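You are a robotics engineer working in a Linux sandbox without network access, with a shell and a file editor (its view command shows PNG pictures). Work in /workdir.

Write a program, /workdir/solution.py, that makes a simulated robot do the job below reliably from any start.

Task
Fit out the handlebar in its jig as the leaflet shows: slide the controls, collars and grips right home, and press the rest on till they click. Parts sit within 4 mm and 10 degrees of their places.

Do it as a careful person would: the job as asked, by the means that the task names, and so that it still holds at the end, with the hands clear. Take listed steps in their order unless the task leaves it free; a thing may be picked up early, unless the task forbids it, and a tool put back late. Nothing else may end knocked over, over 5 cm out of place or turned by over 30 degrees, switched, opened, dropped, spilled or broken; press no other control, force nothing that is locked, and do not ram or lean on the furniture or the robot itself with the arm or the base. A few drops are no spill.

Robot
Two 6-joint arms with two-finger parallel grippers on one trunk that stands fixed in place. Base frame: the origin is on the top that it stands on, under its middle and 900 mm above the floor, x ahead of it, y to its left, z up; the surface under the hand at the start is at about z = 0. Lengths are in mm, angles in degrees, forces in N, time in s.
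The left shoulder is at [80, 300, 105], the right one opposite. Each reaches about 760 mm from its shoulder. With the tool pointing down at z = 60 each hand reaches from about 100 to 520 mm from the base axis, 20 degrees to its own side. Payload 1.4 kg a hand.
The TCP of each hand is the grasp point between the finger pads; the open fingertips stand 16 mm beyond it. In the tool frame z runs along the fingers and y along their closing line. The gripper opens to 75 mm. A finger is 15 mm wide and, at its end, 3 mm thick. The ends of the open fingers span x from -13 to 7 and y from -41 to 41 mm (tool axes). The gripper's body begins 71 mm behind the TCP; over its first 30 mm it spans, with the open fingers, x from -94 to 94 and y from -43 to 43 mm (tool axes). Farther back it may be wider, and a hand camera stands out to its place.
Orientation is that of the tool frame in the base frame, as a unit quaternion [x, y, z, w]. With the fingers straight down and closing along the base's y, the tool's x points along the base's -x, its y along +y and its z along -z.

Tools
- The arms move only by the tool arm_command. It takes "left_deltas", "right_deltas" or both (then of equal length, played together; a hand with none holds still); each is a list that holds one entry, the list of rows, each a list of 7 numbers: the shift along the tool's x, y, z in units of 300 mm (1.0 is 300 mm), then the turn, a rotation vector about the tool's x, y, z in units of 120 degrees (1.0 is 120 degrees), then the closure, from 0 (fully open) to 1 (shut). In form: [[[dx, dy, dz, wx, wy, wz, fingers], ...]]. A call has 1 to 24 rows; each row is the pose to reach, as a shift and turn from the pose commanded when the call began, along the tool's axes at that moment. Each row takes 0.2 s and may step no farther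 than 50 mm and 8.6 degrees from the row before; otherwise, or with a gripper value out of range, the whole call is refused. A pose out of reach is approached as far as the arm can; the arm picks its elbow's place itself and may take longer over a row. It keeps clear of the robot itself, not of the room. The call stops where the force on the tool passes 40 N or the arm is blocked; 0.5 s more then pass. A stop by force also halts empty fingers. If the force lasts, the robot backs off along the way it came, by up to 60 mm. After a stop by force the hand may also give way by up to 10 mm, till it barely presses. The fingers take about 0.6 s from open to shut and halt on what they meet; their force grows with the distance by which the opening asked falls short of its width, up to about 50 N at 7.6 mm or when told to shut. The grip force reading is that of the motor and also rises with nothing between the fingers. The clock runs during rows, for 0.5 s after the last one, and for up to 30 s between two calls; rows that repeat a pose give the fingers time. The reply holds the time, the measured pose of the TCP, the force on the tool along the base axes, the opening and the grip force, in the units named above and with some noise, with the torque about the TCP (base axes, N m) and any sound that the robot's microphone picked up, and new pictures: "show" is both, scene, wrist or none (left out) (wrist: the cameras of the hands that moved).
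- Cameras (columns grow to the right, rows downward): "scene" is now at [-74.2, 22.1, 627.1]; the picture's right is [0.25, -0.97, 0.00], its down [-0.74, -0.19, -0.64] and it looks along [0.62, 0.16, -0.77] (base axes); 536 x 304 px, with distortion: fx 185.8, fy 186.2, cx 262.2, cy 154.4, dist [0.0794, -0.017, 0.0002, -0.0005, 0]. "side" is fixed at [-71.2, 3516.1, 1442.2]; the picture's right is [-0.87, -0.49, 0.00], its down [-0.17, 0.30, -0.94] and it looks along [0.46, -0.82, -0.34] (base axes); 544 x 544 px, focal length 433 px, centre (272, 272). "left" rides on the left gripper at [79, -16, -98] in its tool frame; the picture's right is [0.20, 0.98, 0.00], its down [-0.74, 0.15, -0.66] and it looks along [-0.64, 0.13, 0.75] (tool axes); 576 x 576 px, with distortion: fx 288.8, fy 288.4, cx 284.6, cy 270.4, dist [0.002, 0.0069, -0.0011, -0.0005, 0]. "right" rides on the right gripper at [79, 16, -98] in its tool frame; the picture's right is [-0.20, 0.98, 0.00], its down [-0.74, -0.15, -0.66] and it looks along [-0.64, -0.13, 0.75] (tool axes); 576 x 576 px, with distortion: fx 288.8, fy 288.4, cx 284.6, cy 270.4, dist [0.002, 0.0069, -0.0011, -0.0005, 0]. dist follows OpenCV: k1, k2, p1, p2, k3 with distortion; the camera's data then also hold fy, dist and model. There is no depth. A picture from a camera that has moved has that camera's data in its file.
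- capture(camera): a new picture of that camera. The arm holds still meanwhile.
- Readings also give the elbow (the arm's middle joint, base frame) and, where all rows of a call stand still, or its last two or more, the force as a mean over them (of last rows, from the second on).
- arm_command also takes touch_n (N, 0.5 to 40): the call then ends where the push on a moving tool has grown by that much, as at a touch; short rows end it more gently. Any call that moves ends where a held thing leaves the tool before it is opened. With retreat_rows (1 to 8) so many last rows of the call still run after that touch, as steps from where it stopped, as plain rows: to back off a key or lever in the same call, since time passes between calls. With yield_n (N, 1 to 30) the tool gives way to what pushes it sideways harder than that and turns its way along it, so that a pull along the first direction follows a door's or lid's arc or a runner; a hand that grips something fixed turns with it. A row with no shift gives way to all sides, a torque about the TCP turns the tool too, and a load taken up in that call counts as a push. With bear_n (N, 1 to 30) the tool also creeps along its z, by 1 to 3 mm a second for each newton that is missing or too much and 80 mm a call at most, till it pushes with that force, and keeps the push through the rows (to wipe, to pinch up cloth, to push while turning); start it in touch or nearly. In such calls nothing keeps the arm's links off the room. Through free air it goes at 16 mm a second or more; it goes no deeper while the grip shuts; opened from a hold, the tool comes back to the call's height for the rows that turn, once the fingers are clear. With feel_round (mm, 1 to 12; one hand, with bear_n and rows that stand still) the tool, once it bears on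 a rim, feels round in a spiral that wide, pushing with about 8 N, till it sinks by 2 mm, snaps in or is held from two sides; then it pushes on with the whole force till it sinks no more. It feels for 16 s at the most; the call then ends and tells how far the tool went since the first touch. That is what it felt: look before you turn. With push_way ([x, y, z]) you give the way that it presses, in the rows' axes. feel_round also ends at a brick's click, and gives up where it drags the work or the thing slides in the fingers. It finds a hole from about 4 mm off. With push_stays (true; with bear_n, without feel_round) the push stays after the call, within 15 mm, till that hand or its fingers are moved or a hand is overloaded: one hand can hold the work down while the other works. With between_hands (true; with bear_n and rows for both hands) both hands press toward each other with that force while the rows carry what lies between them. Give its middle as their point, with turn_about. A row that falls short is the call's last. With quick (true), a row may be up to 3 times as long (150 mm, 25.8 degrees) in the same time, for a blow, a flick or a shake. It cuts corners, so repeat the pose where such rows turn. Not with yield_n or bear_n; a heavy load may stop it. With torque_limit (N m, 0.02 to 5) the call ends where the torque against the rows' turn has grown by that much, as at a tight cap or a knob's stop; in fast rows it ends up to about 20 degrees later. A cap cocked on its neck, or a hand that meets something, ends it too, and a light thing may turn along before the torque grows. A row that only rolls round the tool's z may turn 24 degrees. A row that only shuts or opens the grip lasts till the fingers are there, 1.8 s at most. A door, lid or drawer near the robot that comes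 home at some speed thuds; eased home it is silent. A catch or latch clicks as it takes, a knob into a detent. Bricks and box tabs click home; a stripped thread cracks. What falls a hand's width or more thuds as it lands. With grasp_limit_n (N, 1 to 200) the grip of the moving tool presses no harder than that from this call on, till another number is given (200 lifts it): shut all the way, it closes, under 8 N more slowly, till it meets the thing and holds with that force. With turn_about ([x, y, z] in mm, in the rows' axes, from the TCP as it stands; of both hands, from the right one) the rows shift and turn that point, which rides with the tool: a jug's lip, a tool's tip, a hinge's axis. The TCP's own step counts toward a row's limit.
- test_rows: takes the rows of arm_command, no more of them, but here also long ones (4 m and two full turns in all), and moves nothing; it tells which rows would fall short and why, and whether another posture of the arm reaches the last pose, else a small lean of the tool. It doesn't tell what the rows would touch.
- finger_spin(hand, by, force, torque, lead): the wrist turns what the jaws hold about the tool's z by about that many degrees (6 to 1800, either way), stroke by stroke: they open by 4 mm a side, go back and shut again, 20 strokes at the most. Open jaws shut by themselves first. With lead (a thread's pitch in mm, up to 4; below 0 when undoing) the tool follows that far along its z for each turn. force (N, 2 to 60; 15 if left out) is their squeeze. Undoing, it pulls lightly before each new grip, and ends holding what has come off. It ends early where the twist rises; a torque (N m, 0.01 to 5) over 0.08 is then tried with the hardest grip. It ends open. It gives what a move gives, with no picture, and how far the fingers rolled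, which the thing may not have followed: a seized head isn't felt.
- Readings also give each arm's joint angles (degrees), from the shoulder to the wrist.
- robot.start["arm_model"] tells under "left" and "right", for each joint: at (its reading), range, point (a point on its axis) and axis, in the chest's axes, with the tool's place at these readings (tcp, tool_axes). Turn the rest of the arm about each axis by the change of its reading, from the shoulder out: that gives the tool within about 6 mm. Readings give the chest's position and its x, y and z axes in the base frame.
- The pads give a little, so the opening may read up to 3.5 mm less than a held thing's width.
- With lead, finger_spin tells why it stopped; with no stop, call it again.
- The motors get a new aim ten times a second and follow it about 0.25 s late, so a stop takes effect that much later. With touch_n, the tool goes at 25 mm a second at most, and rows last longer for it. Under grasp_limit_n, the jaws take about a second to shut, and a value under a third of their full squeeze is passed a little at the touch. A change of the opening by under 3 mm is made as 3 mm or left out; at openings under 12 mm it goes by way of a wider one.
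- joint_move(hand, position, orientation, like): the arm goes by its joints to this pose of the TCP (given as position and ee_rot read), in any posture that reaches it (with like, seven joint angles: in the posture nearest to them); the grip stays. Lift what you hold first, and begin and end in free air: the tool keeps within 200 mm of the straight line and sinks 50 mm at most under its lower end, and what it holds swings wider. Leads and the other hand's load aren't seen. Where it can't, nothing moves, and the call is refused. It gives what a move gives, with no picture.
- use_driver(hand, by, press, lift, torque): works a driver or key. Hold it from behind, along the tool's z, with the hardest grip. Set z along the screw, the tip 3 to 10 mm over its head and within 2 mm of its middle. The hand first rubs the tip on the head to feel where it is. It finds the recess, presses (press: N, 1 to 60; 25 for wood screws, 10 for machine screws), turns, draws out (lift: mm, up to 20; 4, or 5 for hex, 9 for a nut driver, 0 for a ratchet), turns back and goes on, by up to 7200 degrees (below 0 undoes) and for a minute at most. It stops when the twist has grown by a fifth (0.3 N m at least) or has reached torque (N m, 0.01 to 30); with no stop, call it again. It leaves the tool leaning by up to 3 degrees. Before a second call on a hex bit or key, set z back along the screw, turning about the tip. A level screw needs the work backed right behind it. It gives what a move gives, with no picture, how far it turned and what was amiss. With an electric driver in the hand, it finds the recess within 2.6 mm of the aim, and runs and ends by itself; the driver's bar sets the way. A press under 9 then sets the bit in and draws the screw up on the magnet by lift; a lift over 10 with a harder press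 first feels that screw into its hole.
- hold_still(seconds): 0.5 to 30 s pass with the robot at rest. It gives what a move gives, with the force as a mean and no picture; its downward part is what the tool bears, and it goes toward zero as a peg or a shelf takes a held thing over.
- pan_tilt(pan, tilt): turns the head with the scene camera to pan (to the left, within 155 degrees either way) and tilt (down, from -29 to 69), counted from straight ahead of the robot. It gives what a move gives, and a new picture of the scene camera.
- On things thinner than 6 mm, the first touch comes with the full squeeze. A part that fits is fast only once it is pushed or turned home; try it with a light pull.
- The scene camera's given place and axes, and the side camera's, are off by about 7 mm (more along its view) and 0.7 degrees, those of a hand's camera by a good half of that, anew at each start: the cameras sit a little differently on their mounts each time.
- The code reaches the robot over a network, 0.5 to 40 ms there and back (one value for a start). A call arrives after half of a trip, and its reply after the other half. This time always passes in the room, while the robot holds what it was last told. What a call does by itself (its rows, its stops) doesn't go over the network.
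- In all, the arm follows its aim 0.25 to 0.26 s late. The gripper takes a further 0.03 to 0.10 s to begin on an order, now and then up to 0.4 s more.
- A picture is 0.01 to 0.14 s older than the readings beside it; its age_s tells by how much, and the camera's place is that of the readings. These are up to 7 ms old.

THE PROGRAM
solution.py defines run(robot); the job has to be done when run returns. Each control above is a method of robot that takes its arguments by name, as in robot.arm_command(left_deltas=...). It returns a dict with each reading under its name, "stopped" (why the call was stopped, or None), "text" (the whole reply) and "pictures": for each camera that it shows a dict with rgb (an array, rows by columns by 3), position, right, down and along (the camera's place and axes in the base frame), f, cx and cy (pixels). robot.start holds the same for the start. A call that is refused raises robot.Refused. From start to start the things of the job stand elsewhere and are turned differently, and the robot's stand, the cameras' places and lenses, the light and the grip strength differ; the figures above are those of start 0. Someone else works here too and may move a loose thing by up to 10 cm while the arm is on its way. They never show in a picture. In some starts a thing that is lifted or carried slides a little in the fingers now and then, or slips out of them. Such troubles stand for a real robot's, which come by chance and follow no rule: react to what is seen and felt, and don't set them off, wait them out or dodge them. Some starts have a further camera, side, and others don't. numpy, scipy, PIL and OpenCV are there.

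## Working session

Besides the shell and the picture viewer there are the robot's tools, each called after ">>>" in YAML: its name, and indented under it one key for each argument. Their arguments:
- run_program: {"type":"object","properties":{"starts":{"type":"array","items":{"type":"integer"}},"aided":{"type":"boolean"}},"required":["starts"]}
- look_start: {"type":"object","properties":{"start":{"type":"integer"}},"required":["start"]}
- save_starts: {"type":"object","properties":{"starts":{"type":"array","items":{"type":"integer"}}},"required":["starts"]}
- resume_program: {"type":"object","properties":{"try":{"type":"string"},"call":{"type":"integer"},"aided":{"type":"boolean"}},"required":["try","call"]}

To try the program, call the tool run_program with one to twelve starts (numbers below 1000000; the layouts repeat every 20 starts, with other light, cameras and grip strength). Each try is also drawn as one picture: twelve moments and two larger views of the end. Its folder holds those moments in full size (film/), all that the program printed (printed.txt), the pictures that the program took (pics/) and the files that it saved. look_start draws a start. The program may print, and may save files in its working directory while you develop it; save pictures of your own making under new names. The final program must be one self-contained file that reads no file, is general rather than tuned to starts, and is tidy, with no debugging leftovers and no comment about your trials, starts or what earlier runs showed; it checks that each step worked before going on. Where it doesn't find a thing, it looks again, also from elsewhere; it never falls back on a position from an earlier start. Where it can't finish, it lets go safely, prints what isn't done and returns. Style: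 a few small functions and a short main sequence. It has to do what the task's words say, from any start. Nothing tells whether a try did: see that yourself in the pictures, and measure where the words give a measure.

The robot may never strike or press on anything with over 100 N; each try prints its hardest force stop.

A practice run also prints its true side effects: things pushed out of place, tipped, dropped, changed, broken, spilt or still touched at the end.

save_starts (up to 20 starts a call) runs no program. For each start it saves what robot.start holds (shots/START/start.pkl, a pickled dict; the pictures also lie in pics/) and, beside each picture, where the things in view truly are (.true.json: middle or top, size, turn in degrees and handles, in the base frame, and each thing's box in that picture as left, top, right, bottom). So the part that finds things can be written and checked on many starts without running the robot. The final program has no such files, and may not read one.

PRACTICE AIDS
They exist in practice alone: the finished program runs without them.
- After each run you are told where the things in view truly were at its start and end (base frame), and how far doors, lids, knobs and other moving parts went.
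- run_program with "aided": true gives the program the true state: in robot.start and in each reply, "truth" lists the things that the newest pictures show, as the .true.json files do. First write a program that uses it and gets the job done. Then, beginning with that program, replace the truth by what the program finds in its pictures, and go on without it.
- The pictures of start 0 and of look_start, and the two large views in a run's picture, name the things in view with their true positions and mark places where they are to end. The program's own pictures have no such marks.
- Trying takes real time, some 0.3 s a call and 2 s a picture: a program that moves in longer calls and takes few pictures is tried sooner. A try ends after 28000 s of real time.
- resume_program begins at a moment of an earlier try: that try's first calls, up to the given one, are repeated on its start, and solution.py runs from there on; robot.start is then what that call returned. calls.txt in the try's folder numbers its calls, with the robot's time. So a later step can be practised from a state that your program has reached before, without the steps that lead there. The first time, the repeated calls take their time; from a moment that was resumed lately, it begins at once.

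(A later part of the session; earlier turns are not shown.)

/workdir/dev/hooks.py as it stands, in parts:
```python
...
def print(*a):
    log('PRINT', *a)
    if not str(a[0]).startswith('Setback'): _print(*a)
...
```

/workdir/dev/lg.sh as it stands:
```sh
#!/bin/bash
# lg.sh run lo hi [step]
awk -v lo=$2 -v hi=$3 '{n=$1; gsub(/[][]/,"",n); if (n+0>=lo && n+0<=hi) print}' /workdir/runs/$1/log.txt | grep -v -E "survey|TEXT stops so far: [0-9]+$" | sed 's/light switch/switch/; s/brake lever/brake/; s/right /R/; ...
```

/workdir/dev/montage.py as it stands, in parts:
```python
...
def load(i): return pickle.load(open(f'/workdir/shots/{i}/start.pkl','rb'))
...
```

View /workdir/runs/014_start36/film.png

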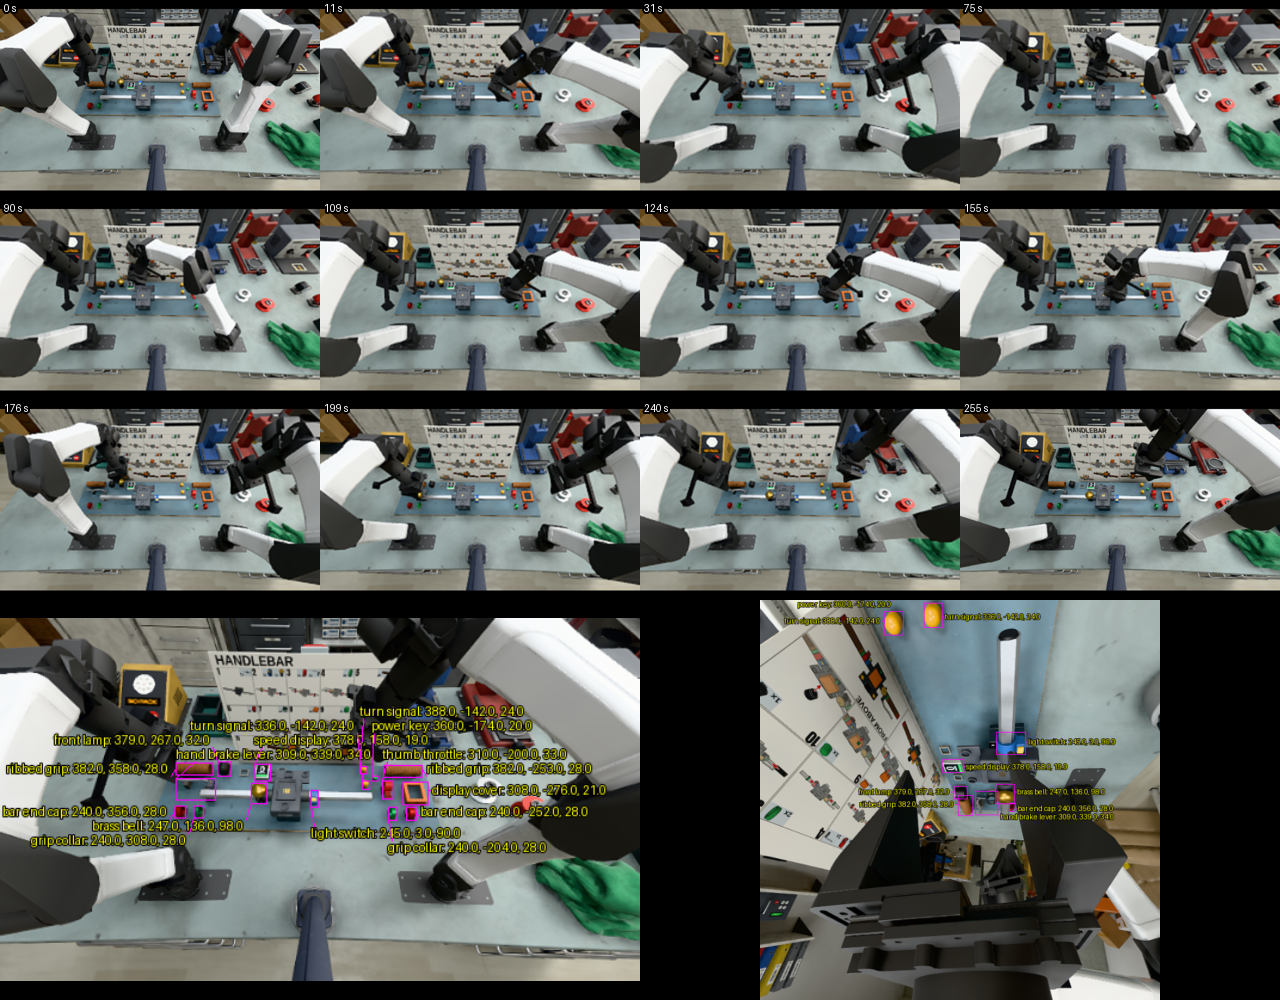

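```bash
cd /workdir && cat dev/jq.py; export OMP_NUM_THREADS=1 OPENBLAS_NUM_THREADS=1; python - <<'E'
import pickle,numpy as np,glob,re
np.set_printoptions(precision=1,suppress=True,linewidth=200)
for s in range(32,44):
    rec=pickle.load(open(f'runs/014_start{s}/rec.pkl','rb'))['rec']
    n=0
    for i,(name,kw,r) in enumerate(rec):
        if 'out of reach' in r['text'] and n<2:
            n+=1
            l=[l for l in r['text'].split('\n') if 'out of reach' in l][0]
            side='right' if 'right' in l[:20] else 'left'
            print(s,i+1,l[:400].replace('out of reach, approached as far as the arm can',''))
            print('   q',np.array(r[side+'_joint angles'])[[0,1,3,4,5,6]],'aim before',np.degrees(r['aims'][side][0]),'aim after',np.degrees(rec[i+1][2]['aims'][side][0]) if i+1<len(rec) else '')
E
```

```text
# jq.py run side lo hi : joint-space view of calls
import pickle,sys,numpy as np
np.set_printoptions(precision=2,suppress=True,linewidth=220,floatmode='fixed')
rec=pickle.load(open(f'/workdir/runs/{sys.argv[1]}/rec.pkl','rb'))['rec']; side=sys.argv[2]; J=[0,1,3,4,5,6]
for i in range(int(sys.argv[3]),int(sys.argv[4])+1):
    n,k,r=rec[i-1]
    if side+'_deltas' not in k: continue
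    q=np.array(r[side+'_joint angles'])[J]; q0=np.array(rec[i-2][2][side+'_joint angles'])[J]
    aim,sag=np.degrees(rec[i][2]['aims'][side]); aim0,sag0=np.degrees(r['aims'][side])
    f=lambda v:' '.join('%5.2f'%x for x in v)
    print(i,'%2d'%len(k[side+'_deltas'][0]),'P' if k.get('show') else ' ','dq',f(q-q0),'| aim-q',f(aim-q),'| sag',f(sag),'|',r[side+'_force'])
36 60 right hand : row 1 (row 1: the arm can't take that pose from this posture; short by 0.0 mm and 4.0 degrees)
   q [ 53.7   8.2 101.7  52.1  75.1 -32.6] aim before [ 54.5   9.1 102.1  47.7  72.3 -31.7] aim after [ 54.5   9.1 102.1  47.7  72.3 -31.7]
36 101 right hand : row 5 (row 5: joint 4 at its end (1 is at the shoulder); short by 10.0 mm and 1.0 degrees)
   q [ 21.   -9.2  88.6  87.   74.4 -62.5] aim before [ 12.7  -8.3  95.9  84.   65.8 -72.5] aim after [ 15.1 -13.6  87.   87.5  70.9 -65.8]
40 68 right hand : row 1 (row 1: the arm can't take that pose from this posture; short by 0.0 mm and 4.0 degrees)
   q [ 52.9  10.2  98.6  56.5  74.9 -34.4] aim before [ 54.2  11.5  96.8  52.9  73.5 -33.4] aim after [ 54.2  11.5  96.8  52.9  73.5 -33.4]
40 72 right hand : row 6 (row 6: joint 4 at its end (1 is at the shoulder); short by 5.0 mm and 0.0 degrees)
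   q [ 53.6  21.3  65.1  86.9  76.2 -34. ] aim before [ 53.1  12.3  86.2  69.2  74.8 -34.8] aim after [ 52.8  17.7  69.8  83.8  75.  -35.3]
41 263 right hand : row 4 (row 4: the arm would meet the robot's body; short by 31.0 mm and 2.0 degrees)
   q [  2.7 -37.3 132.4  62.7  83.2 -14.6] aim before [-14.9 -29.3 112.4  82.3  77.3 -33.8] aim after [ 17.2 -38.4 145.3  45.9  90.7   0.5]
41 266 right hand : row 8 (row 8: joint 4 at its end (1 is at the shoulder); short by 4.0 mm and 0.0 degrees)
   q [-22.4 -24.6 104.9  86.7  78.6 -40.5] aim before [  3.1 -37.9 133.2  61.8  83.7 -13.8] aim after [-12.8 -30.3 108.7  84.1  78.2 -30.3]
43 265 right hand : row 5 (row 5: the arm would meet the robot's body; short by 11.0 mm and 1.0 degrees)
   q [ -1.7 -38.3 136.2  56.1  78.3 -21.8] aim before [-22.7 -24.2 109.5  78.5  75.6 -41.5] aim after [  8.5 -41.3 145.6  44.3  82.4 -11.9]
43 271 right hand : row 2 (row 2: joint 4 at its end (1 is at the shoulder); short by 4.0 mm and 0.0 degrees)
   q [-23.1 -21.1  97.8  86.4  77.1 -41.1] aim before [-16.9 -29.  111.   78.3  76.4 -35.5] aim after [-21.1 -27.1  93.2  87.7  79.5 -37.5]
```

```bash
cd /workdir && ls shots shots/0 shots/0/pics; export OMP_NUM_THREADS=1 OPENBLAS_NUM_THREADS=1; python dev/jq.py 014_start36 right 56 65;python dev/jq.py 014_start40 right 64 70; python - <<'E'
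import pickle,numpy as np,glob,re
np.set_printoptions(precision=1,suppress=True,linewidth=200)
rec=pickle.load(open(f'runs/014_start36/rec.pkl','rb'))['rec']
for i in (58,59,60,61):
    n,k,r=rec[i-1]; print(i,{a:(np.array(b[0])[[0,-1]]*[300,300,300,120,120,120,1] if 'deltas' in a else b) for a,b in k.items()}); print('\n'.join(l for l in r['text'].split('\n') if not l.startswith('left')))
E
```

```text
shots:
0
1
10
11
12
13
14
15
16
17
18
19
2
3
4
5
6
7
8
9

shots/0:
pics
start.pkl

shots/0/pics:
000_left.json
000_left.png
000_left.true.json
000_right.json
000_right.png
000_right.true.json
000_scene.json
000_scene.png
000_scene.true.json
000_side.json
000_side.png
000_side.true.json
56  2 P dq  0.00  0.00  0.00  0.00  0.00  0.00 | aim-q  1.41 -0.03 -1.41 -12.25 -5.44 -0.03 | sag -0.15 -0.11 -0.30  0.14 -0.14 -0.08 | [0.2, -8.6, 1.6]
57 19   dq  0.10  0.00 -0.10 -0.10 -0.10  0.00 | aim-q  1.61  0.06 -1.87 -14.97 -6.90 -0.19 | sag -0.15 -0.11 -0.30  0.14 -0.14 -0.08 | [-0.7, -13.6, 2.5]
58  2 P dq  0.00  0.00  0.00  0.00  0.00  0.00 | aim-q  1.61  0.06 -1.87 -14.97 -6.90 -0.19 | sag -0.15 -0.11 -0.30  0.14 -0.14 -0.08 | [-1.1, -12.9, 1.6]
59  9   dq -0.10  0.10  0.00  0.40  0.40 -0.10 | aim-q  0.72  0.92  0.53 -4.20 -2.62  0.78 | sag -0.15 -0.11 -0.30  0.14 -0.14 -0.08 | [1.5, -4.4, 2.2]
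60  3   dq -0.10  0.00  0.10  0.20  0.20 -0.10 | aim-q  0.82  0.92  0.43 -4.40 -2.82  0.88 | sag -0.15 -0.11 -0.30  0.14 -0.14 -0.08 | [0.0, 0.1, -0.1]
61 13   dq  0.80  1.70 -11.50 12.40  1.80  0.90 | aim-q -2.08 -4.16  3.11 -2.68 -2.98 -2.50 | sag -0.44 -0.40 -0.01 -0.15 -0.43 -0.36 | [-1.0, -0.2, -1.7]
62  2 P dq  0.00  0.00  0.00  0.00  0.00  0.00 | aim-q -2.08 -4.16  3.11 -2.68 -2.98 -2.50 | sag -0.44 -0.40 -0.01 -0.15 -0.43 -0.36 | [-0.9, 1.1, -1.0]
63 15   dq -59.80 -37.20 17.20 19.00  9.90  7.30 | aim-q -6.47  1.09  3.40 -2.98 -6.23 -6.58 | sag -0.44 -0.40 -0.01 -0.15 -0.43 -0.36 | [-0.2, 0.7, -2.6]
64  2 P dq  0.00  0.00  0.00  0.00  0.00  0.00 | aim-q  1.60  0.25 -1.85 -11.71 -5.74 -0.08 | sag  0.12 -0.05 -0.30 -0.02 -0.18 -0.08 | [-0.2, -10.9, 0.1]
65 18   dq  0.10  0.00 -0.10  0.00 -0.20  0.20 | aim-q  2.02  0.38 -2.28 -14.46 -6.86 -0.13 | sag  0.12 -0.05 -0.30 -0.02 -0.18 -0.08 | [-0.6, -14.2, 0.4]
66  2 P dq  0.00  0.00  0.00  0.00  0.00  0.00 | aim-q  2.02  0.38 -2.28 -14.46 -6.86 -0.13 | sag  0.12 -0.05 -0.30 -0.02 -0.18 -0.08 | [-0.9, -15.2, -0.5]
67  9   dq -0.10  0.10 -0.10  0.30  1.00  0.20 | aim-q  1.21  1.32 -1.74 -3.53 -1.09  0.84 | sag  0.12 -0.05 -0.30 -0.02 -0.18 -0.08 | [-1.2, -7.8, -0.3]
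68  3   dq -0.10  0.00  0.10  0.10  0.30 -0.20 | aim-q  1.31  1.32 -1.84 -3.63 -1.39  1.04 | sag  0.12 -0.05 -0.30 -0.02 -0.18 -0.08 | [1.5, 0.2, 0.0]
69 12   dq  0.40  3.20 -13.00 13.50  0.90  0.40 | aim-q -1.31 -5.45  4.44 -3.99 -2.08 -1.90 | sag  0.12 -0.05 -0.30 -0.02 -0.18 -0.08 | [-0.9, 0.5, -2.5]
70  2   dq  0.40  2.20 -4.20  3.30  0.30  0.10 | aim-q -0.63 -3.27  4.80 -4.07 -1.26 -0.93 | sag  0.12 -0.05 -0.30 -0.02 -0.18 -0.08 | [-1.1, -3.8, -1.9]
58 {'right_deltas': array([[ 0.,  0.,  0.,  0.,  0., -0.,  1.],
       [ 0.,  0.,  0.,  0.,  0., -0.,  1.]]), 'show': 'wrist'}
time: 156.2
right_position: [249.2, -4.0, 100.4]
right_ee_rot: [-0.684, 0.698, 0.161, 0.134]
right_force: [-1.1, -12.9, 1.6]
right_mean force: [-0.82, -12.7, 1.48]
right_moment: [-0.24, 0.01, -0.03]
right_opening: 40.2
right_gripper_force: 48.9
right_joint angles: [53.9, 8.1, 0.0, 101.6, 51.5, 74.5, -32.4]
right_elbow: [94.1, -254.1, 365.8]
right joints allow a turn about the tool's z of: [160.0, -80.0]
chest position: [-0.1, 0.0, 104.9]
chest axes: [[1.0, 0.0, 0.0], [0.0, 1.0, 0.0], [0.0, 0.0, 1.0]]
head pan, tilt: [0.6, 59.2]
59 {'right_deltas': array([[10.9,  2.1, -2.1, -0.2,  2.4,  1.1,  1. ],
       [64.7, 20.3, -7.2, -2.8, 14. ,  6.7,  1. ]])}
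time: 158.7
right_position: [249.4, -6.6, 99.3]
right_ee_rot: [-0.684, 0.7, 0.156, 0.131]
right_force: [1.5, -4.4, 2.2]
right_mean force: [1.04, -3.83, 1.82]
right_moment: [-0.04, -0.01, 0.03]
right_opening: 40.2
right_gripper_force: 49.0
right_joint angles: [53.8, 8.2, 0.0, 101.6, 51.9, 74.9, -32.5]
right_elbow: [93.8, -252.9, 366.1]
right joints allow a turn about the tool's z of: [160.0, -80.0]
chest position: [-0.1, 0.0, 104.9]
chest axes: [[1.0, 0.0, 0.0], [0.0, 1.0, 0.0], [0.0, 0.0, 1.0]]
head pan, tilt: [0.6, 59.2]
60 {'right_deltas': array([[ 0. ,  0. ,  0. ,  0. , -0. ,  0. ,  0.4],
       [ 0. ,  0. ,  0. ,  0. , -0. ,  0. ,  0.4]])}
time: 160.0
right_position: [249.9, -7.8, 99.0]
right_ee_rot: [-0.685, 0.701, 0.154, 0.129]
right_force: [0.0, 0.1, -0.1]
right_mean force: [0.34, -0.1, 0.13]
right_moment: [0.0, 0.01, 0.01]
right_opening: 47.2
right_gripper_force: 0.0
right_joint angles: [53.7, 8.2, 0.0, 101.7, 52.1, 75.1, -32.6]
right_elbow: [94.0, -254.1, 366.0]
right hand out of reach, approached as far as the arm can: row 1 (row 1: the arm can't take that pose from this posture; short by 0.0 mm and 4.0 degrees)
right joints allow a turn about the tool's z of: [160.0, -80.0]
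chest position: [-0.1, 0.0, 104.9]
chest axes: [[1.0, 0.0, 0.0], [0.0, 1.0, 0.0], [0.0, 0.0, 1.0]]
head pan, tilt: [0.6, 59.2]
61 {'right_deltas': array([[  7.5,   0.5,  -1.8,  -0. ,   1.7,   0.6,   0.4],
       [  0. ,  -0.7, -60. ,   1.3,   2.3,  -0. ,   0.4]])}
time: 163.1
right_position: [247.8, -10.5, 138.8]
right_ee_rot: [-0.684, 0.708, 0.137, 0.108]
right_force: [-1.0, -0.2, -1.7]
right_mean force: [-0.19, 0.1, -1.95]
right_moment: [0.06, 0.0, -0.01]
right_opening: 47.2
right_gripper_force: 0.0
right_joint angles: [54.5, 9.9, 0.0, 90.2, 64.5, 76.9, -31.7]
right_elbow: [98.0, -246.8, 365.2]
right joints allow a turn about the tool's z of: [160.0, -80.0]
chest position: [-0.1, 0.0, 104.9]
chest axes: [[1.0, 0.0, 0.0], [0.0, 1.0, 0.0], [0.0, 0.0, 1.0]]
head pan, tilt: [0.6, 59.2]
```

```bash
cd /workdir && export OMP_NUM_THREADS=1 OPENBLAS_NUM_THREADS=1; cat > dev/t30.py <<'E'
import pickle,numpy as np,sys
J=[0,1,3,4,5,6]; f=lambda v:' '.join('%5.1f'%x for x in v)
for s in sys.argv[1:]:
    rec=pickle.load(open(f'/workdir/runs/{s}/rec.pkl','rb'))['rec']
    for i in range(2,len(rec)-3):
        n,k,r=rec[i]
        for side in ('left','right'):
            if side+'_deltas' in k and rec[i-1][2][side+'_gripper_force']>5 and r[side+'_opening']>rec[i-1][2][side+'_opening']+3:
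                q=lambda j:np.array(rec[j][2][side+'_joint angles'])[J]; aim=lambda j:np.degrees(rec[j+1][2]['aims'][side][0])
                print(s[-2:],i+1,side[0],'before',f(aim(i-1)-q(i-1)),'| dq',f(q(i)-q(i-1)),'| after move',f(aim(i+1)-q(i+1)),'|',f(rec[i-1][2][side+'_mean force']),'>',f(r[side+'_mean force']))
E
python dev/t30.py 014_start34 014_start40
```

```text
34 49 r before   0.8   1.2  -1.6  -1.9  -0.4   0.7 | dq   0.4   0.0  -0.3  -1.2   0.0   0.0 | after move  -0.2  -1.7  -0.7   0.6  -0.9  -0.6 |  -1.4  -6.0  -1.7 >  -1.4  -3.4  -1.4
34 74 l before  -0.1  -0.9   0.8  -2.9  -3.0   0.9 | dq   0.0  -0.2   0.2  -2.2  -2.2   0.5 | after move  -0.5   0.9  -1.1   0.7  -0.7  -0.7 |   2.8   1.0   1.6 >   2.3  -0.9   1.5
34 103 r before   0.8   0.5   0.6  -3.6  -0.4   0.6 | dq   0.5   0.0   0.1  -2.3   0.0   0.0 | after move  -0.3  -1.0  -1.2   0.9  -1.0  -0.9 |   1.2  -3.5   3.9 >   1.0  -0.6   1.7
34 134 l before   1.0   0.6  -1.3  -1.8  -1.2   1.2 | dq   0.4   0.0  -0.2  -0.8  -0.4   0.5 | after move  -0.3   0.3  -1.1   0.7  -0.8  -0.7 |  -1.7   4.7  -1.5 >  -2.0   1.9  -1.6
34 160 r before  -0.1  -0.5   0.4  -3.2  -2.8  -0.9 | dq   0.0   0.0   0.0  -2.6  -1.7  -0.1 | after move  -0.5  -0.9  -1.4   1.0  -1.0  -0.9 |   1.4  -0.3   2.1 >   1.6   1.6   1.1
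34 190 l before   0.1   0.6   0.6  -2.6  -3.0  -0.4 | dq   0.0   0.0   0.0  -0.2  -0.3   0.0 | after move  -0.4   0.5  -1.0   0.9  -0.7  -0.8 |  -0.5   1.4   0.9 >  -0.8   1.3   1.1
34 208 r before   0.0  -0.1  -0.2  -0.2  -0.2  -0.1 | dq   2.7   0.3  -0.3  -1.7   0.1   3.1 | after move   0.1   0.1  -0.4  -1.1  -1.5  -0.1 |   0.2   0.1  -0.3 >   0.1  -1.2  -0.4
34 217 r before   0.1  -0.3   0.4  -3.2  -2.5  -0.5 | dq  -0.1   0.0   0.0  -2.2  -1.7   0.0 | after move  -0.2  -0.7  -1.4   0.9  -0.9  -0.9 |  -0.1  -1.1   0.6 >   0.4   0.4   0.7
34 232 l before   0.4  -0.5   0.8  -0.8  -1.0   0.5 | dq   3.2  -0.9   1.0  -0.4  -1.9   2.8 | after move   0.1  -0.0  -0.3   0.2  -0.7   0.1 |   1.8   1.6   0.8 >   0.4   0.3  -0.9
34 239 l before   0.1   0.6   0.7  -1.6  -3.2  -0.7 | dq  -0.1   0.0   0.0  -0.7  -2.3  -0.2 | after move  -0.5   0.4  -0.9   0.7  -0.9  -0.8 |   0.1   1.8   1.1 >   0.1   0.0   1.6
34 286 r before  -0.1  -0.8   0.6  -0.7  -2.7   1.0 | dq   0.0  -0.1   0.0  -0.1  -1.5   0.3 | after move  -0.4  -0.7  -1.2   0.8  -1.2  -0.6 |   0.8  -0.1  -1.5 >   0.8   0.3   0.2
34 289 l before   0.7  -0.6  -1.1   0.3  -0.8   1.1 | dq   0.6  -0.1  -0.1  -0.1   0.0   0.4 | after move  -0.5   0.6  -1.2   0.8   0.0  -0.8 |   0.5   1.9  -2.7 >   0.0   1.1  -1.7
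34 324 l before  -0.4  -0.4   1.1  -0.7  -0.6   0.6 | dq   0.1   0.1   0.0   0.0   0.0   0.0 | after move  -0.5   0.8  -1.1   0.8  -0.9  -0.8 |   2.0  -2.4   4.0 >   0.2  -0.1   0.1
34 353 r before  -0.3   1.7  -1.2   1.3   0.7   0.9 | dq   0.1  -0.1   0.0   0.0  -0.1   0.0 | after move   0.2   1.6  -1.9   1.2   0.9   0.6 |  -1.3  -4.0  -0.7 >   0.0   0.0   0.1
34 381 r before   0.3  -0.9   0.5   1.2  -1.0  -0.7 | dq   0.0   0.0   0.0   0.3  -0.1  -0.3 | after move   0.3   1.1  -1.0   0.8   0.8   0.9 |   1.6   1.0   0.4 >   1.0   2.4   0.6
34 410 l before  -0.1   1.8  -0.9   0.7   1.0   1.2 | dq   0.0   0.0   0.0   0.0  -0.2  -0.1 | after move  -0.4   1.6  -1.7   1.0   0.0  -0.6 |  -2.7   3.7   0.1 >   0.1   0.1  -0.1
34 820 r before   0.1   1.3   1.5  -1.3   0.8   0.7 | dq  -0.1  -0.1   0.0   0.2  -0.1  -0.1 | after move  -0.3  -1.5  -1.0   0.1   0.7  -0.3 |  -0.0  -0.0   4.0 >  -0.1   0.2   0.4
40 68 r before   1.2   1.3  -1.7  -3.5  -1.1   0.8 | dq  -0.1   0.0   0.1   0.1   0.3  -0.2 | after move  -1.3  -5.4   4.4  -4.0  -2.1  -1.9 |  -1.1  -6.0  -0.5 >   0.4   0.3   0.3
40 96 r before   0.4  -1.9   1.4  -4.5  -1.7   0.1 | dq   0.4   0.0   0.1  -2.1   0.0   0.0 | after move  -0.9  -3.0  -0.1  -0.6  -1.9  -1.9 |   1.5  -1.4   2.1 >   1.1   0.4   1.5
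40 120 l before   0.8   0.7   0.3  -3.3  -1.4   0.7 | dq   0.5   0.2   0.0  -2.1  -0.8   0.0 | after move  -0.3   0.7  -1.3   0.6  -0.6  -0.5 |   0.8   3.4   2.1 >  -0.5   1.7   0.8
40 177 r before   0.3  -0.6   0.8  -3.9  -0.6  -0.9 | dq  -0.1   0.1  -0.1   0.2   0.0  -0.1 | after move  -1.6  -2.1  -0.4   0.1  -2.6  -2.6 |   1.0  -4.4   5.8 >  -0.4  -0.2   0.3
40 213 l before  -0.0   0.5  -1.2  -0.0  -3.4  -0.9 | dq  -0.1   0.0  -0.1   0.1  -2.6  -0.3 | after move  -0.7   0.4  -0.9   0.5  -1.2  -1.2 |  -2.7   1.8  -1.8 >  -2.4   0.1  -2.0
40 228 l before  -0.3  -0.8   0.7  -2.0  -3.3  -0.8 | dq   0.0  -0.2   0.0  -1.2  -2.4  -0.1 | after move  -0.5   0.2  -0.7   0.5  -1.1  -1.0 |   1.9   1.0   0.5 >   1.9  -0.5   0.9
40 263 r before  -0.1  -1.9   1.3  -4.4  -1.5  -0.3 | dq  -0.1   0.1  -0.1   0.2   0.1  -0.1 | after move  -1.4  -2.3  -0.6  -0.3  -2.4  -2.1 |   1.9  -0.9   3.4 >  -0.1  -0.5   0.2
40 294 l before   0.7   0.8  -1.3  -2.8  -1.3   0.5 | dq   0.0   0.0   0.0  -0.3   0.0   0.0 | after move  -0.3   0.4  -0.8   0.5  -0.8  -0.7 |  -1.4   4.6  -1.1 >  -2.1   4.9  -1.0
40 332 r before  -1.5  -0.2   0.3  -1.6  -2.8  -2.3 | dq   2.6   1.1  -1.0  -2.0  -1.1   2.4 | after move  -1.3  -0.5   0.6  -1.9  -3.2  -2.1 |  -0.1   0.6  -0.9 >   0.3  -0.2  -0.4
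40 341 r before  -0.3  -1.1   0.5  -3.6  -1.8  -0.1 | dq   0.1   0.0   0.0  -1.2   0.0   0.3 | after move  -1.5  -2.0  -0.0  -0.7  -2.2  -2.2 |   0.2  -2.5   1.7 >  -0.1  -0.9   0.2
40 364 l before  -0.2  -0.2  -0.1   0.0  -0.2  -0.1 | dq   3.2  -0.9   0.4  -0.7   0.1   3.4 | after move   0.1  -0.1   0.1   0.6  -2.6  -0.3 |   0.2   0.4  -0.6 >   0.2   1.4  -0.4
40 373 l before  -0.0   0.3   0.8  -2.0  -2.9  -0.6 | dq   0.1   0.0   0.0  -1.2  -2.1   0.0 | after move  -0.5   0.5  -1.2   0.8  -0.8  -0.8 |  -0.5   1.6   1.4 >  -0.1   0.0   1.3
40 425 r before  -1.9  -1.0   1.4  -3.2  -2.8  -2.5 | dq  -0.1   0.0   0.0  -0.9   0.1   0.0 | after move  -2.3  -1.0  -0.4   0.1  -2.8  -3.2 |   1.1   1.7   1.3 >   1.3   1.0   1.3
40 428 l before   0.1   0.3  -1.0   0.8  -0.7   0.5 | dq  -0.1   0.0   0.0   0.3   0.0   0.0 | after move  -0.1   0.5  -1.3   0.7   0.6  -0.4 |  -1.5   0.5  -2.7 >  -2.2   0.2  -2.0
40 462 l before   0.4   1.3  -0.6   1.5   1.5   0.6 | dq   0.1   0.0   0.0   0.0   0.5   0.1 | after move  -0.4   0.2  -1.3   1.0  -0.9  -0.7 |  -1.9   2.4   0.8 >  -1.6   1.9   0.7
40 483 l before  -0.2   1.5  -0.7   0.7  -0.7  -0.8 | dq   0.0   0.7   0.0   0.3  -0.2  -0.1 | after move   0.4   1.0  -1.1   0.8  -0.2   0.7 |  -2.0   2.2   0.6 >  -2.4   2.0  -0.3
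40 503 l before  -0.3   1.3  -0.5   0.5   0.8  -0.7 | dq   0.0   0.4   0.0  -0.1   0.0   0.0 | after move   0.4   0.8  -1.0   0.7   0.6   0.8 |  -2.9   1.9   1.2 >  -2.2   1.1  -0.5
40 523 l before   0.2   1.6  -0.7   0.9   0.6   0.6 | dq   0.0   1.0  -0.1   0.1   0.0   0.2 | after move   0.3   1.1  -1.4   0.9   0.5   0.4 |  -1.8   2.9   1.7 >  -1.4   2.8  -0.4
40 540 l before  -0.3   1.2  -0.7   0.9  -0.7  -0.8 | dq  -0.1   0.2   0.0   0.2  -0.1   0.0 | after move   0.4   0.9  -1.3   0.8  -0.1   0.8 |  -2.0   1.3   0.6 >  -2.2   2.1  -0.8
40 597 r before  -0.3   1.8  -0.9   1.3  -1.5   0.8 | dq  -0.1   0.5  -0.3   0.4  -0.7   0.2 | after move   0.5   1.1  -0.9   0.8   0.7   0.8 |  -1.7  -3.6   0.0 >  -1.7  -4.0  -1.0
40 623 r before  -0.2  -0.6   1.0   0.1  -1.0  -0.7 | dq   0.0   0.0   0.1   0.0  -0.2   0.0 | after move   0.4   1.2  -1.2   1.3   0.8   0.9 |   0.9   3.0   3.4 >   1.0   2.6   1.6
40 650 l before  -0.0  -1.5   2.2  -0.4   0.8   0.9 | dq   0.0   0.0   0.5  -0.3   0.3   0.4 | after move  -0.1   0.1  -0.4  -0.1   0.4  -0.8 |   3.0  -2.0   4.7 >   2.7  -1.9   2.3
40 1033 r before   0.3   1.5   1.0  -0.7   0.9  -0.8 | dq   0.0   0.2   0.0   0.3   0.0  -0.1 | after move  -0.4  -1.6  -1.0   0.6   0.5  -0.9 |  -0.0  -0.3   1.6 >  -0.7  -0.1   1.7
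```

```bash
cd /workdir && W=175 dev/lg.sh 014_start32 335 412 | grep -v "SETBACK in"; python - <<'E'
import pickle,numpy as np
J=[0,1,3,4,5,6]; f=lambda v:' '.join('%5.1f'%x for x in v)
for s in (32,40):
    rec=pickle.load(open(f'runs/014_start{s}/rec.pkl','rb'))['rec']
    for i,(n,k,r) in enumerate(rec):
        if n=='joint_move':
            side=k['hand']; q=lambda j:np.array(rec[j][2][side+'_joint angles'])[J]
            print(s,i+1,side,'dt',round(r['time']-rec[i-1][2]['time'],1),'dq',f(q(i)-q(i-1)),'F',rec[i-1][2][side+'_force'],r[side+'_force'],r['stopped'],'|',rec[i-1][2]['stopped'])
E
```

```text
[336] seen display q 54 rel [121.5 86.9 -94.2 0.4 -0.2 0. ] tcp [2. 7.8 22.6] f [-0.8 0.6 1.2] op 65.7 d [0.5 1.2 0.4] -90 t 0
[338] seen display q 56 rel [121.9 86.9 -94.6 0.3 -0. -0.1] tcp [-0.2 8.5 22.2] f [0.2 0.7 0.4] op 65.7 d [0.1 1.1 0.7] -90 t 0
[341] held display q 74 73 rel [119.5 89.2 -64.6 0.2 0.7 -0.3] tcp [0.1 7.8 22.2] f [-1.1 -0.7 -2. ] op 48.9 d [-0.6 -0.2 0.7] -90 t 1
[343] held display q j64 66 66 rel [0.5 0.7 25.2 -1. 0.2 0.3] tcp [0.3 7.3 22. ] f [1.7 -1.3 1.1] op 48.9 d [0.5 1.2 -0. ] -89 t 0
[343] >> insert
[345] held display q j61 60 60 rel [-2.5 -3.1 13.5 -3.6 3.7 -0.4] tcp [0.1 7.7 22. ] f [0.7 -0.9 1.7] op 48.9 d [0. 1.6 -0.3] -90 t 4
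[347] held display q j60 59 63 rel [-3.1 -2.7 12.7 -4.2 4.1 -0.2] tcp [-0. 7.7 22. ] f [0. -1.1 0.1] op 48.9 d [-0.4 1.1 -0.5] -90 t 5
[349] held display q j64 58 60 rel [-2.7 -1.4 15.2 -4.6 3.7 0. ] tcp [0. 7.4 21.9] f [0.7 -0.5 0.8] op 48.9 d [0.2 0.9 -0. ] -89 t 4
[353] held display q j61 66 67 rel [6.8 5.3 5.7 0.8 -2.1 1.5] tcp [0.2 7.7 22. ] f [-0.9 0.6 6.5] op 48.9 d [0.5 0.8 0.4] -88 t 3
[353] >> insert
[355] held display q j59 60 60 rel [-3.1 2.2 13.1 4.9 3.3 -0.1] tcp [0.2 7.7 22. ] f [-1.8 1.4 -3.3] op 48.9 d [-0.2 1.4 0. ] -90 t 6
[357] held display q j61 59 57 rel [-3. 0.2 14.6 4.3 3.4 -0.5] tcp [0.2 7.7 22. ] f [-0.9 -0.3 -0.4] op 48.9 d [-0.4 1.4 -0.4] -90 t 6
[359] held display q j63 56 56 rel [-1.9 2.7 14.6 4.9 3.7 -0.1] tcp [0.2 7.8 22. ] f [0.4 -0.1 0.1] op 48.9 d [0.5 0.9 -0.4] -90 t 6
[363] held display q j58 61 60 rel [-0.1 -0.8 2.6 -1.2 0.5 0.2] tcp [0.2 7.4 21.9] f [-0.4 -0.2 2.5] op 48.9 d [0. 0.7 -0.4] -90 t 1
[363] >> press
[370] >> let_go
[373] seen display q j65 75 rel [0.1 0.2 1.8 -0.8 0.3 -0.1] tcp [-3.3 11. 59.1] f [-0.9 0. -2.4] op 56.9 d [-0.1 -0.3 -0.6] -90 t 0
[373] PRINT Setback: the display is not home.
[373] >> recover
[376] >> pick
[376] PLAN display Lt 819.5 lean 10 [-90, -90] 49.6
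[378] seen display q j70 76 rel [0.3 0.5 1.9 -0. 0.2 -0. ] tcp [0.8 0.8 55.4] f [-2.5 3.1 -2.1] op 65.9 d [-0.3 -0.5 -0.7] -90 t 0
[380] seen display q j70 65 rel [0.4 0.6 1.9 -0.7 0.1 -0.1] tcp [0.8 0.7 24.3] f [2.9 -2.7 1.5] op 65.9 d [-0.4 -0.7 -0.7] -90 t 0
[382] held display q j68 79 80 rel [0.5 0.7 2. -1.3 -0.2 -0.2] tcp [0.2 0.5 24.2] f [1.7 -2. 2.3] op 49.1 d [-0.5 -0.8 -0.9] -90 t 0
[382] >> press
[385] TEXT arm_c heard: snap F [1.3, -2.0, 19.5] [0.4, 0.3, -0.4]
[386] >> let_go
[388] TEXT arm_c heard: pop F [-2.5, 2.0, -3.4] [-0.3, 0.2, -0.5]
[389] seen display q j65 73 rel [2.3 -3.2 4.4 -0.4 0.5 -0.2] tcp [-2.3 5.6 56.5] f [-2.6 1.3 -2.9] op 56.3 d [-0.4 1.1 0.8] -90 t 0
[389] PRINT Setback: the display is not home.
[389] >> recover
[392] >> pick
[392] PLAN display Lt 845.2 lean 30 [0, 0] 39.8
[393] TEXT arm_c stopped in row 24 (Lhand): the force on the tool passed its limit at 40 N (the readings are from after the stop); the commande F [-0.5, 2.3, 4.4] [-0.2, -0.1,
[394] TEXT joint F [-0.3, -0.8, 1.8] [-0.6, -0.3, -0.3]
[394] PRINT Setback: the hand was stopped.
[394] >> recover
[397] >> pick
[397] PLAN display Lt 857.1 lean 20 [0, 0] 39.8
[398] PRINT Setback: the hand met something on its way.
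[398] >> recover
[401] >> pick
[401] PLAN display Lt 866.3 lean 20 [0, 0] 39.8
[402] TEXT arm_c stopped in row 13 (Lhand): the force on the tool passed its limit at 40 N (the readings are from after the stop); the commande F [-1.4, 1.7, 6.2] [0.2, -0.2, 
[403] TEXT joint F [-1.1, -0.6, 4.1] [0.1, -0.4, -0.4]
[403] PRINT Setback: the hand was stopped.
[403] >> recover
[406] >> pick
[406] PLAN display Lt 875.4 lean 20 [0, 0] 39.8
[407] PRINT Setback: the hand met something on its way.
[407] >> put_away
[407] >> recover
[410] >> put_away
[410] >> recover
32 394 left dt 0.7 dq   0.0  -0.1   0.0   0.0   0.0   0.0 F [-0.5, 2.3, 4.4] [-0.3, -0.8, 1.8] None | stopped in row 24 (left hand): the force on the tool passed its limit at 40 N (the readings are from after the stop); the commanded pose is now the measured one
32 403 left dt 0.8 dq   0.0  -0.1   0.0   0.0  -0.1  -0.1 F [-1.4, 1.7, 6.2] [-1.1, -0.6, 4.1] None | stopped in row 13 (left hand): the force on the tool passed its limit at 40 N (the readings are from after the stop); the commanded pose is now the measured one
40 460 left dt 0.7 dq  -0.1  -0.1  -0.1  -0.1  -0.1   0.1 F [0.2, 2.0, 7.4] [0.3, 0.5, 2.0] None | stopped in row 3 (left hand): the force on the tool passed its limit at 40 N (the readings are from after the stop); the commanded pose is now the measured one
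40 481 left dt 0.8 dq   0.0  -0.1  -0.1   0.0  -0.1   0.0 F [-0.1, -0.7, 7.4] [0.5, -0.7, 3.9] None | stopped in row 3 (left hand): the force on the tool passed its limit at 40 N (the readings are from after the stop); the commanded pose is now the measured one
40 501 left dt 0.9 dq   0.0  -0.1  -0.1   0.0   0.0   0.0 F [-0.1, -0.7, 6.9] [-0.5, 0.0, 3.9] None | stopped in row 3 (left hand): the force on the tool passed its limit at 40 N (the readings are from after the stop); the commanded pose is now the measured one
40 521 left dt 0.7 dq   0.0   0.0   0.0   0.0  -0.1   0.0 F [-0.3, 0.1, 1.1] [0.1, 0.1, 1.3] None | stopped in row 3 (left hand): the force on the tool passed its limit at 40 N (the readings are from after the stop); the commanded pose is now the measured one
40 575 right dt 0.8 dq  -0.1  -0.2   0.1   0.0   0.0   0.0 F [-1.2, -2.9, 2.9] [0.8, 0.8, 2.4] None | stopped in row 4 (right hand): the arm was blocked; the commanded pose is now the measured one
40 578 right dt 0.8 dq  -0.1  -0.1   0.0   0.0   0.1   0.1 F [-2.3, -1.7, 1.3] [0.1, -0.6, 1.9] None | stopped in row 2 (right hand): the arm was blocked; the commanded pose is now the measured one
```

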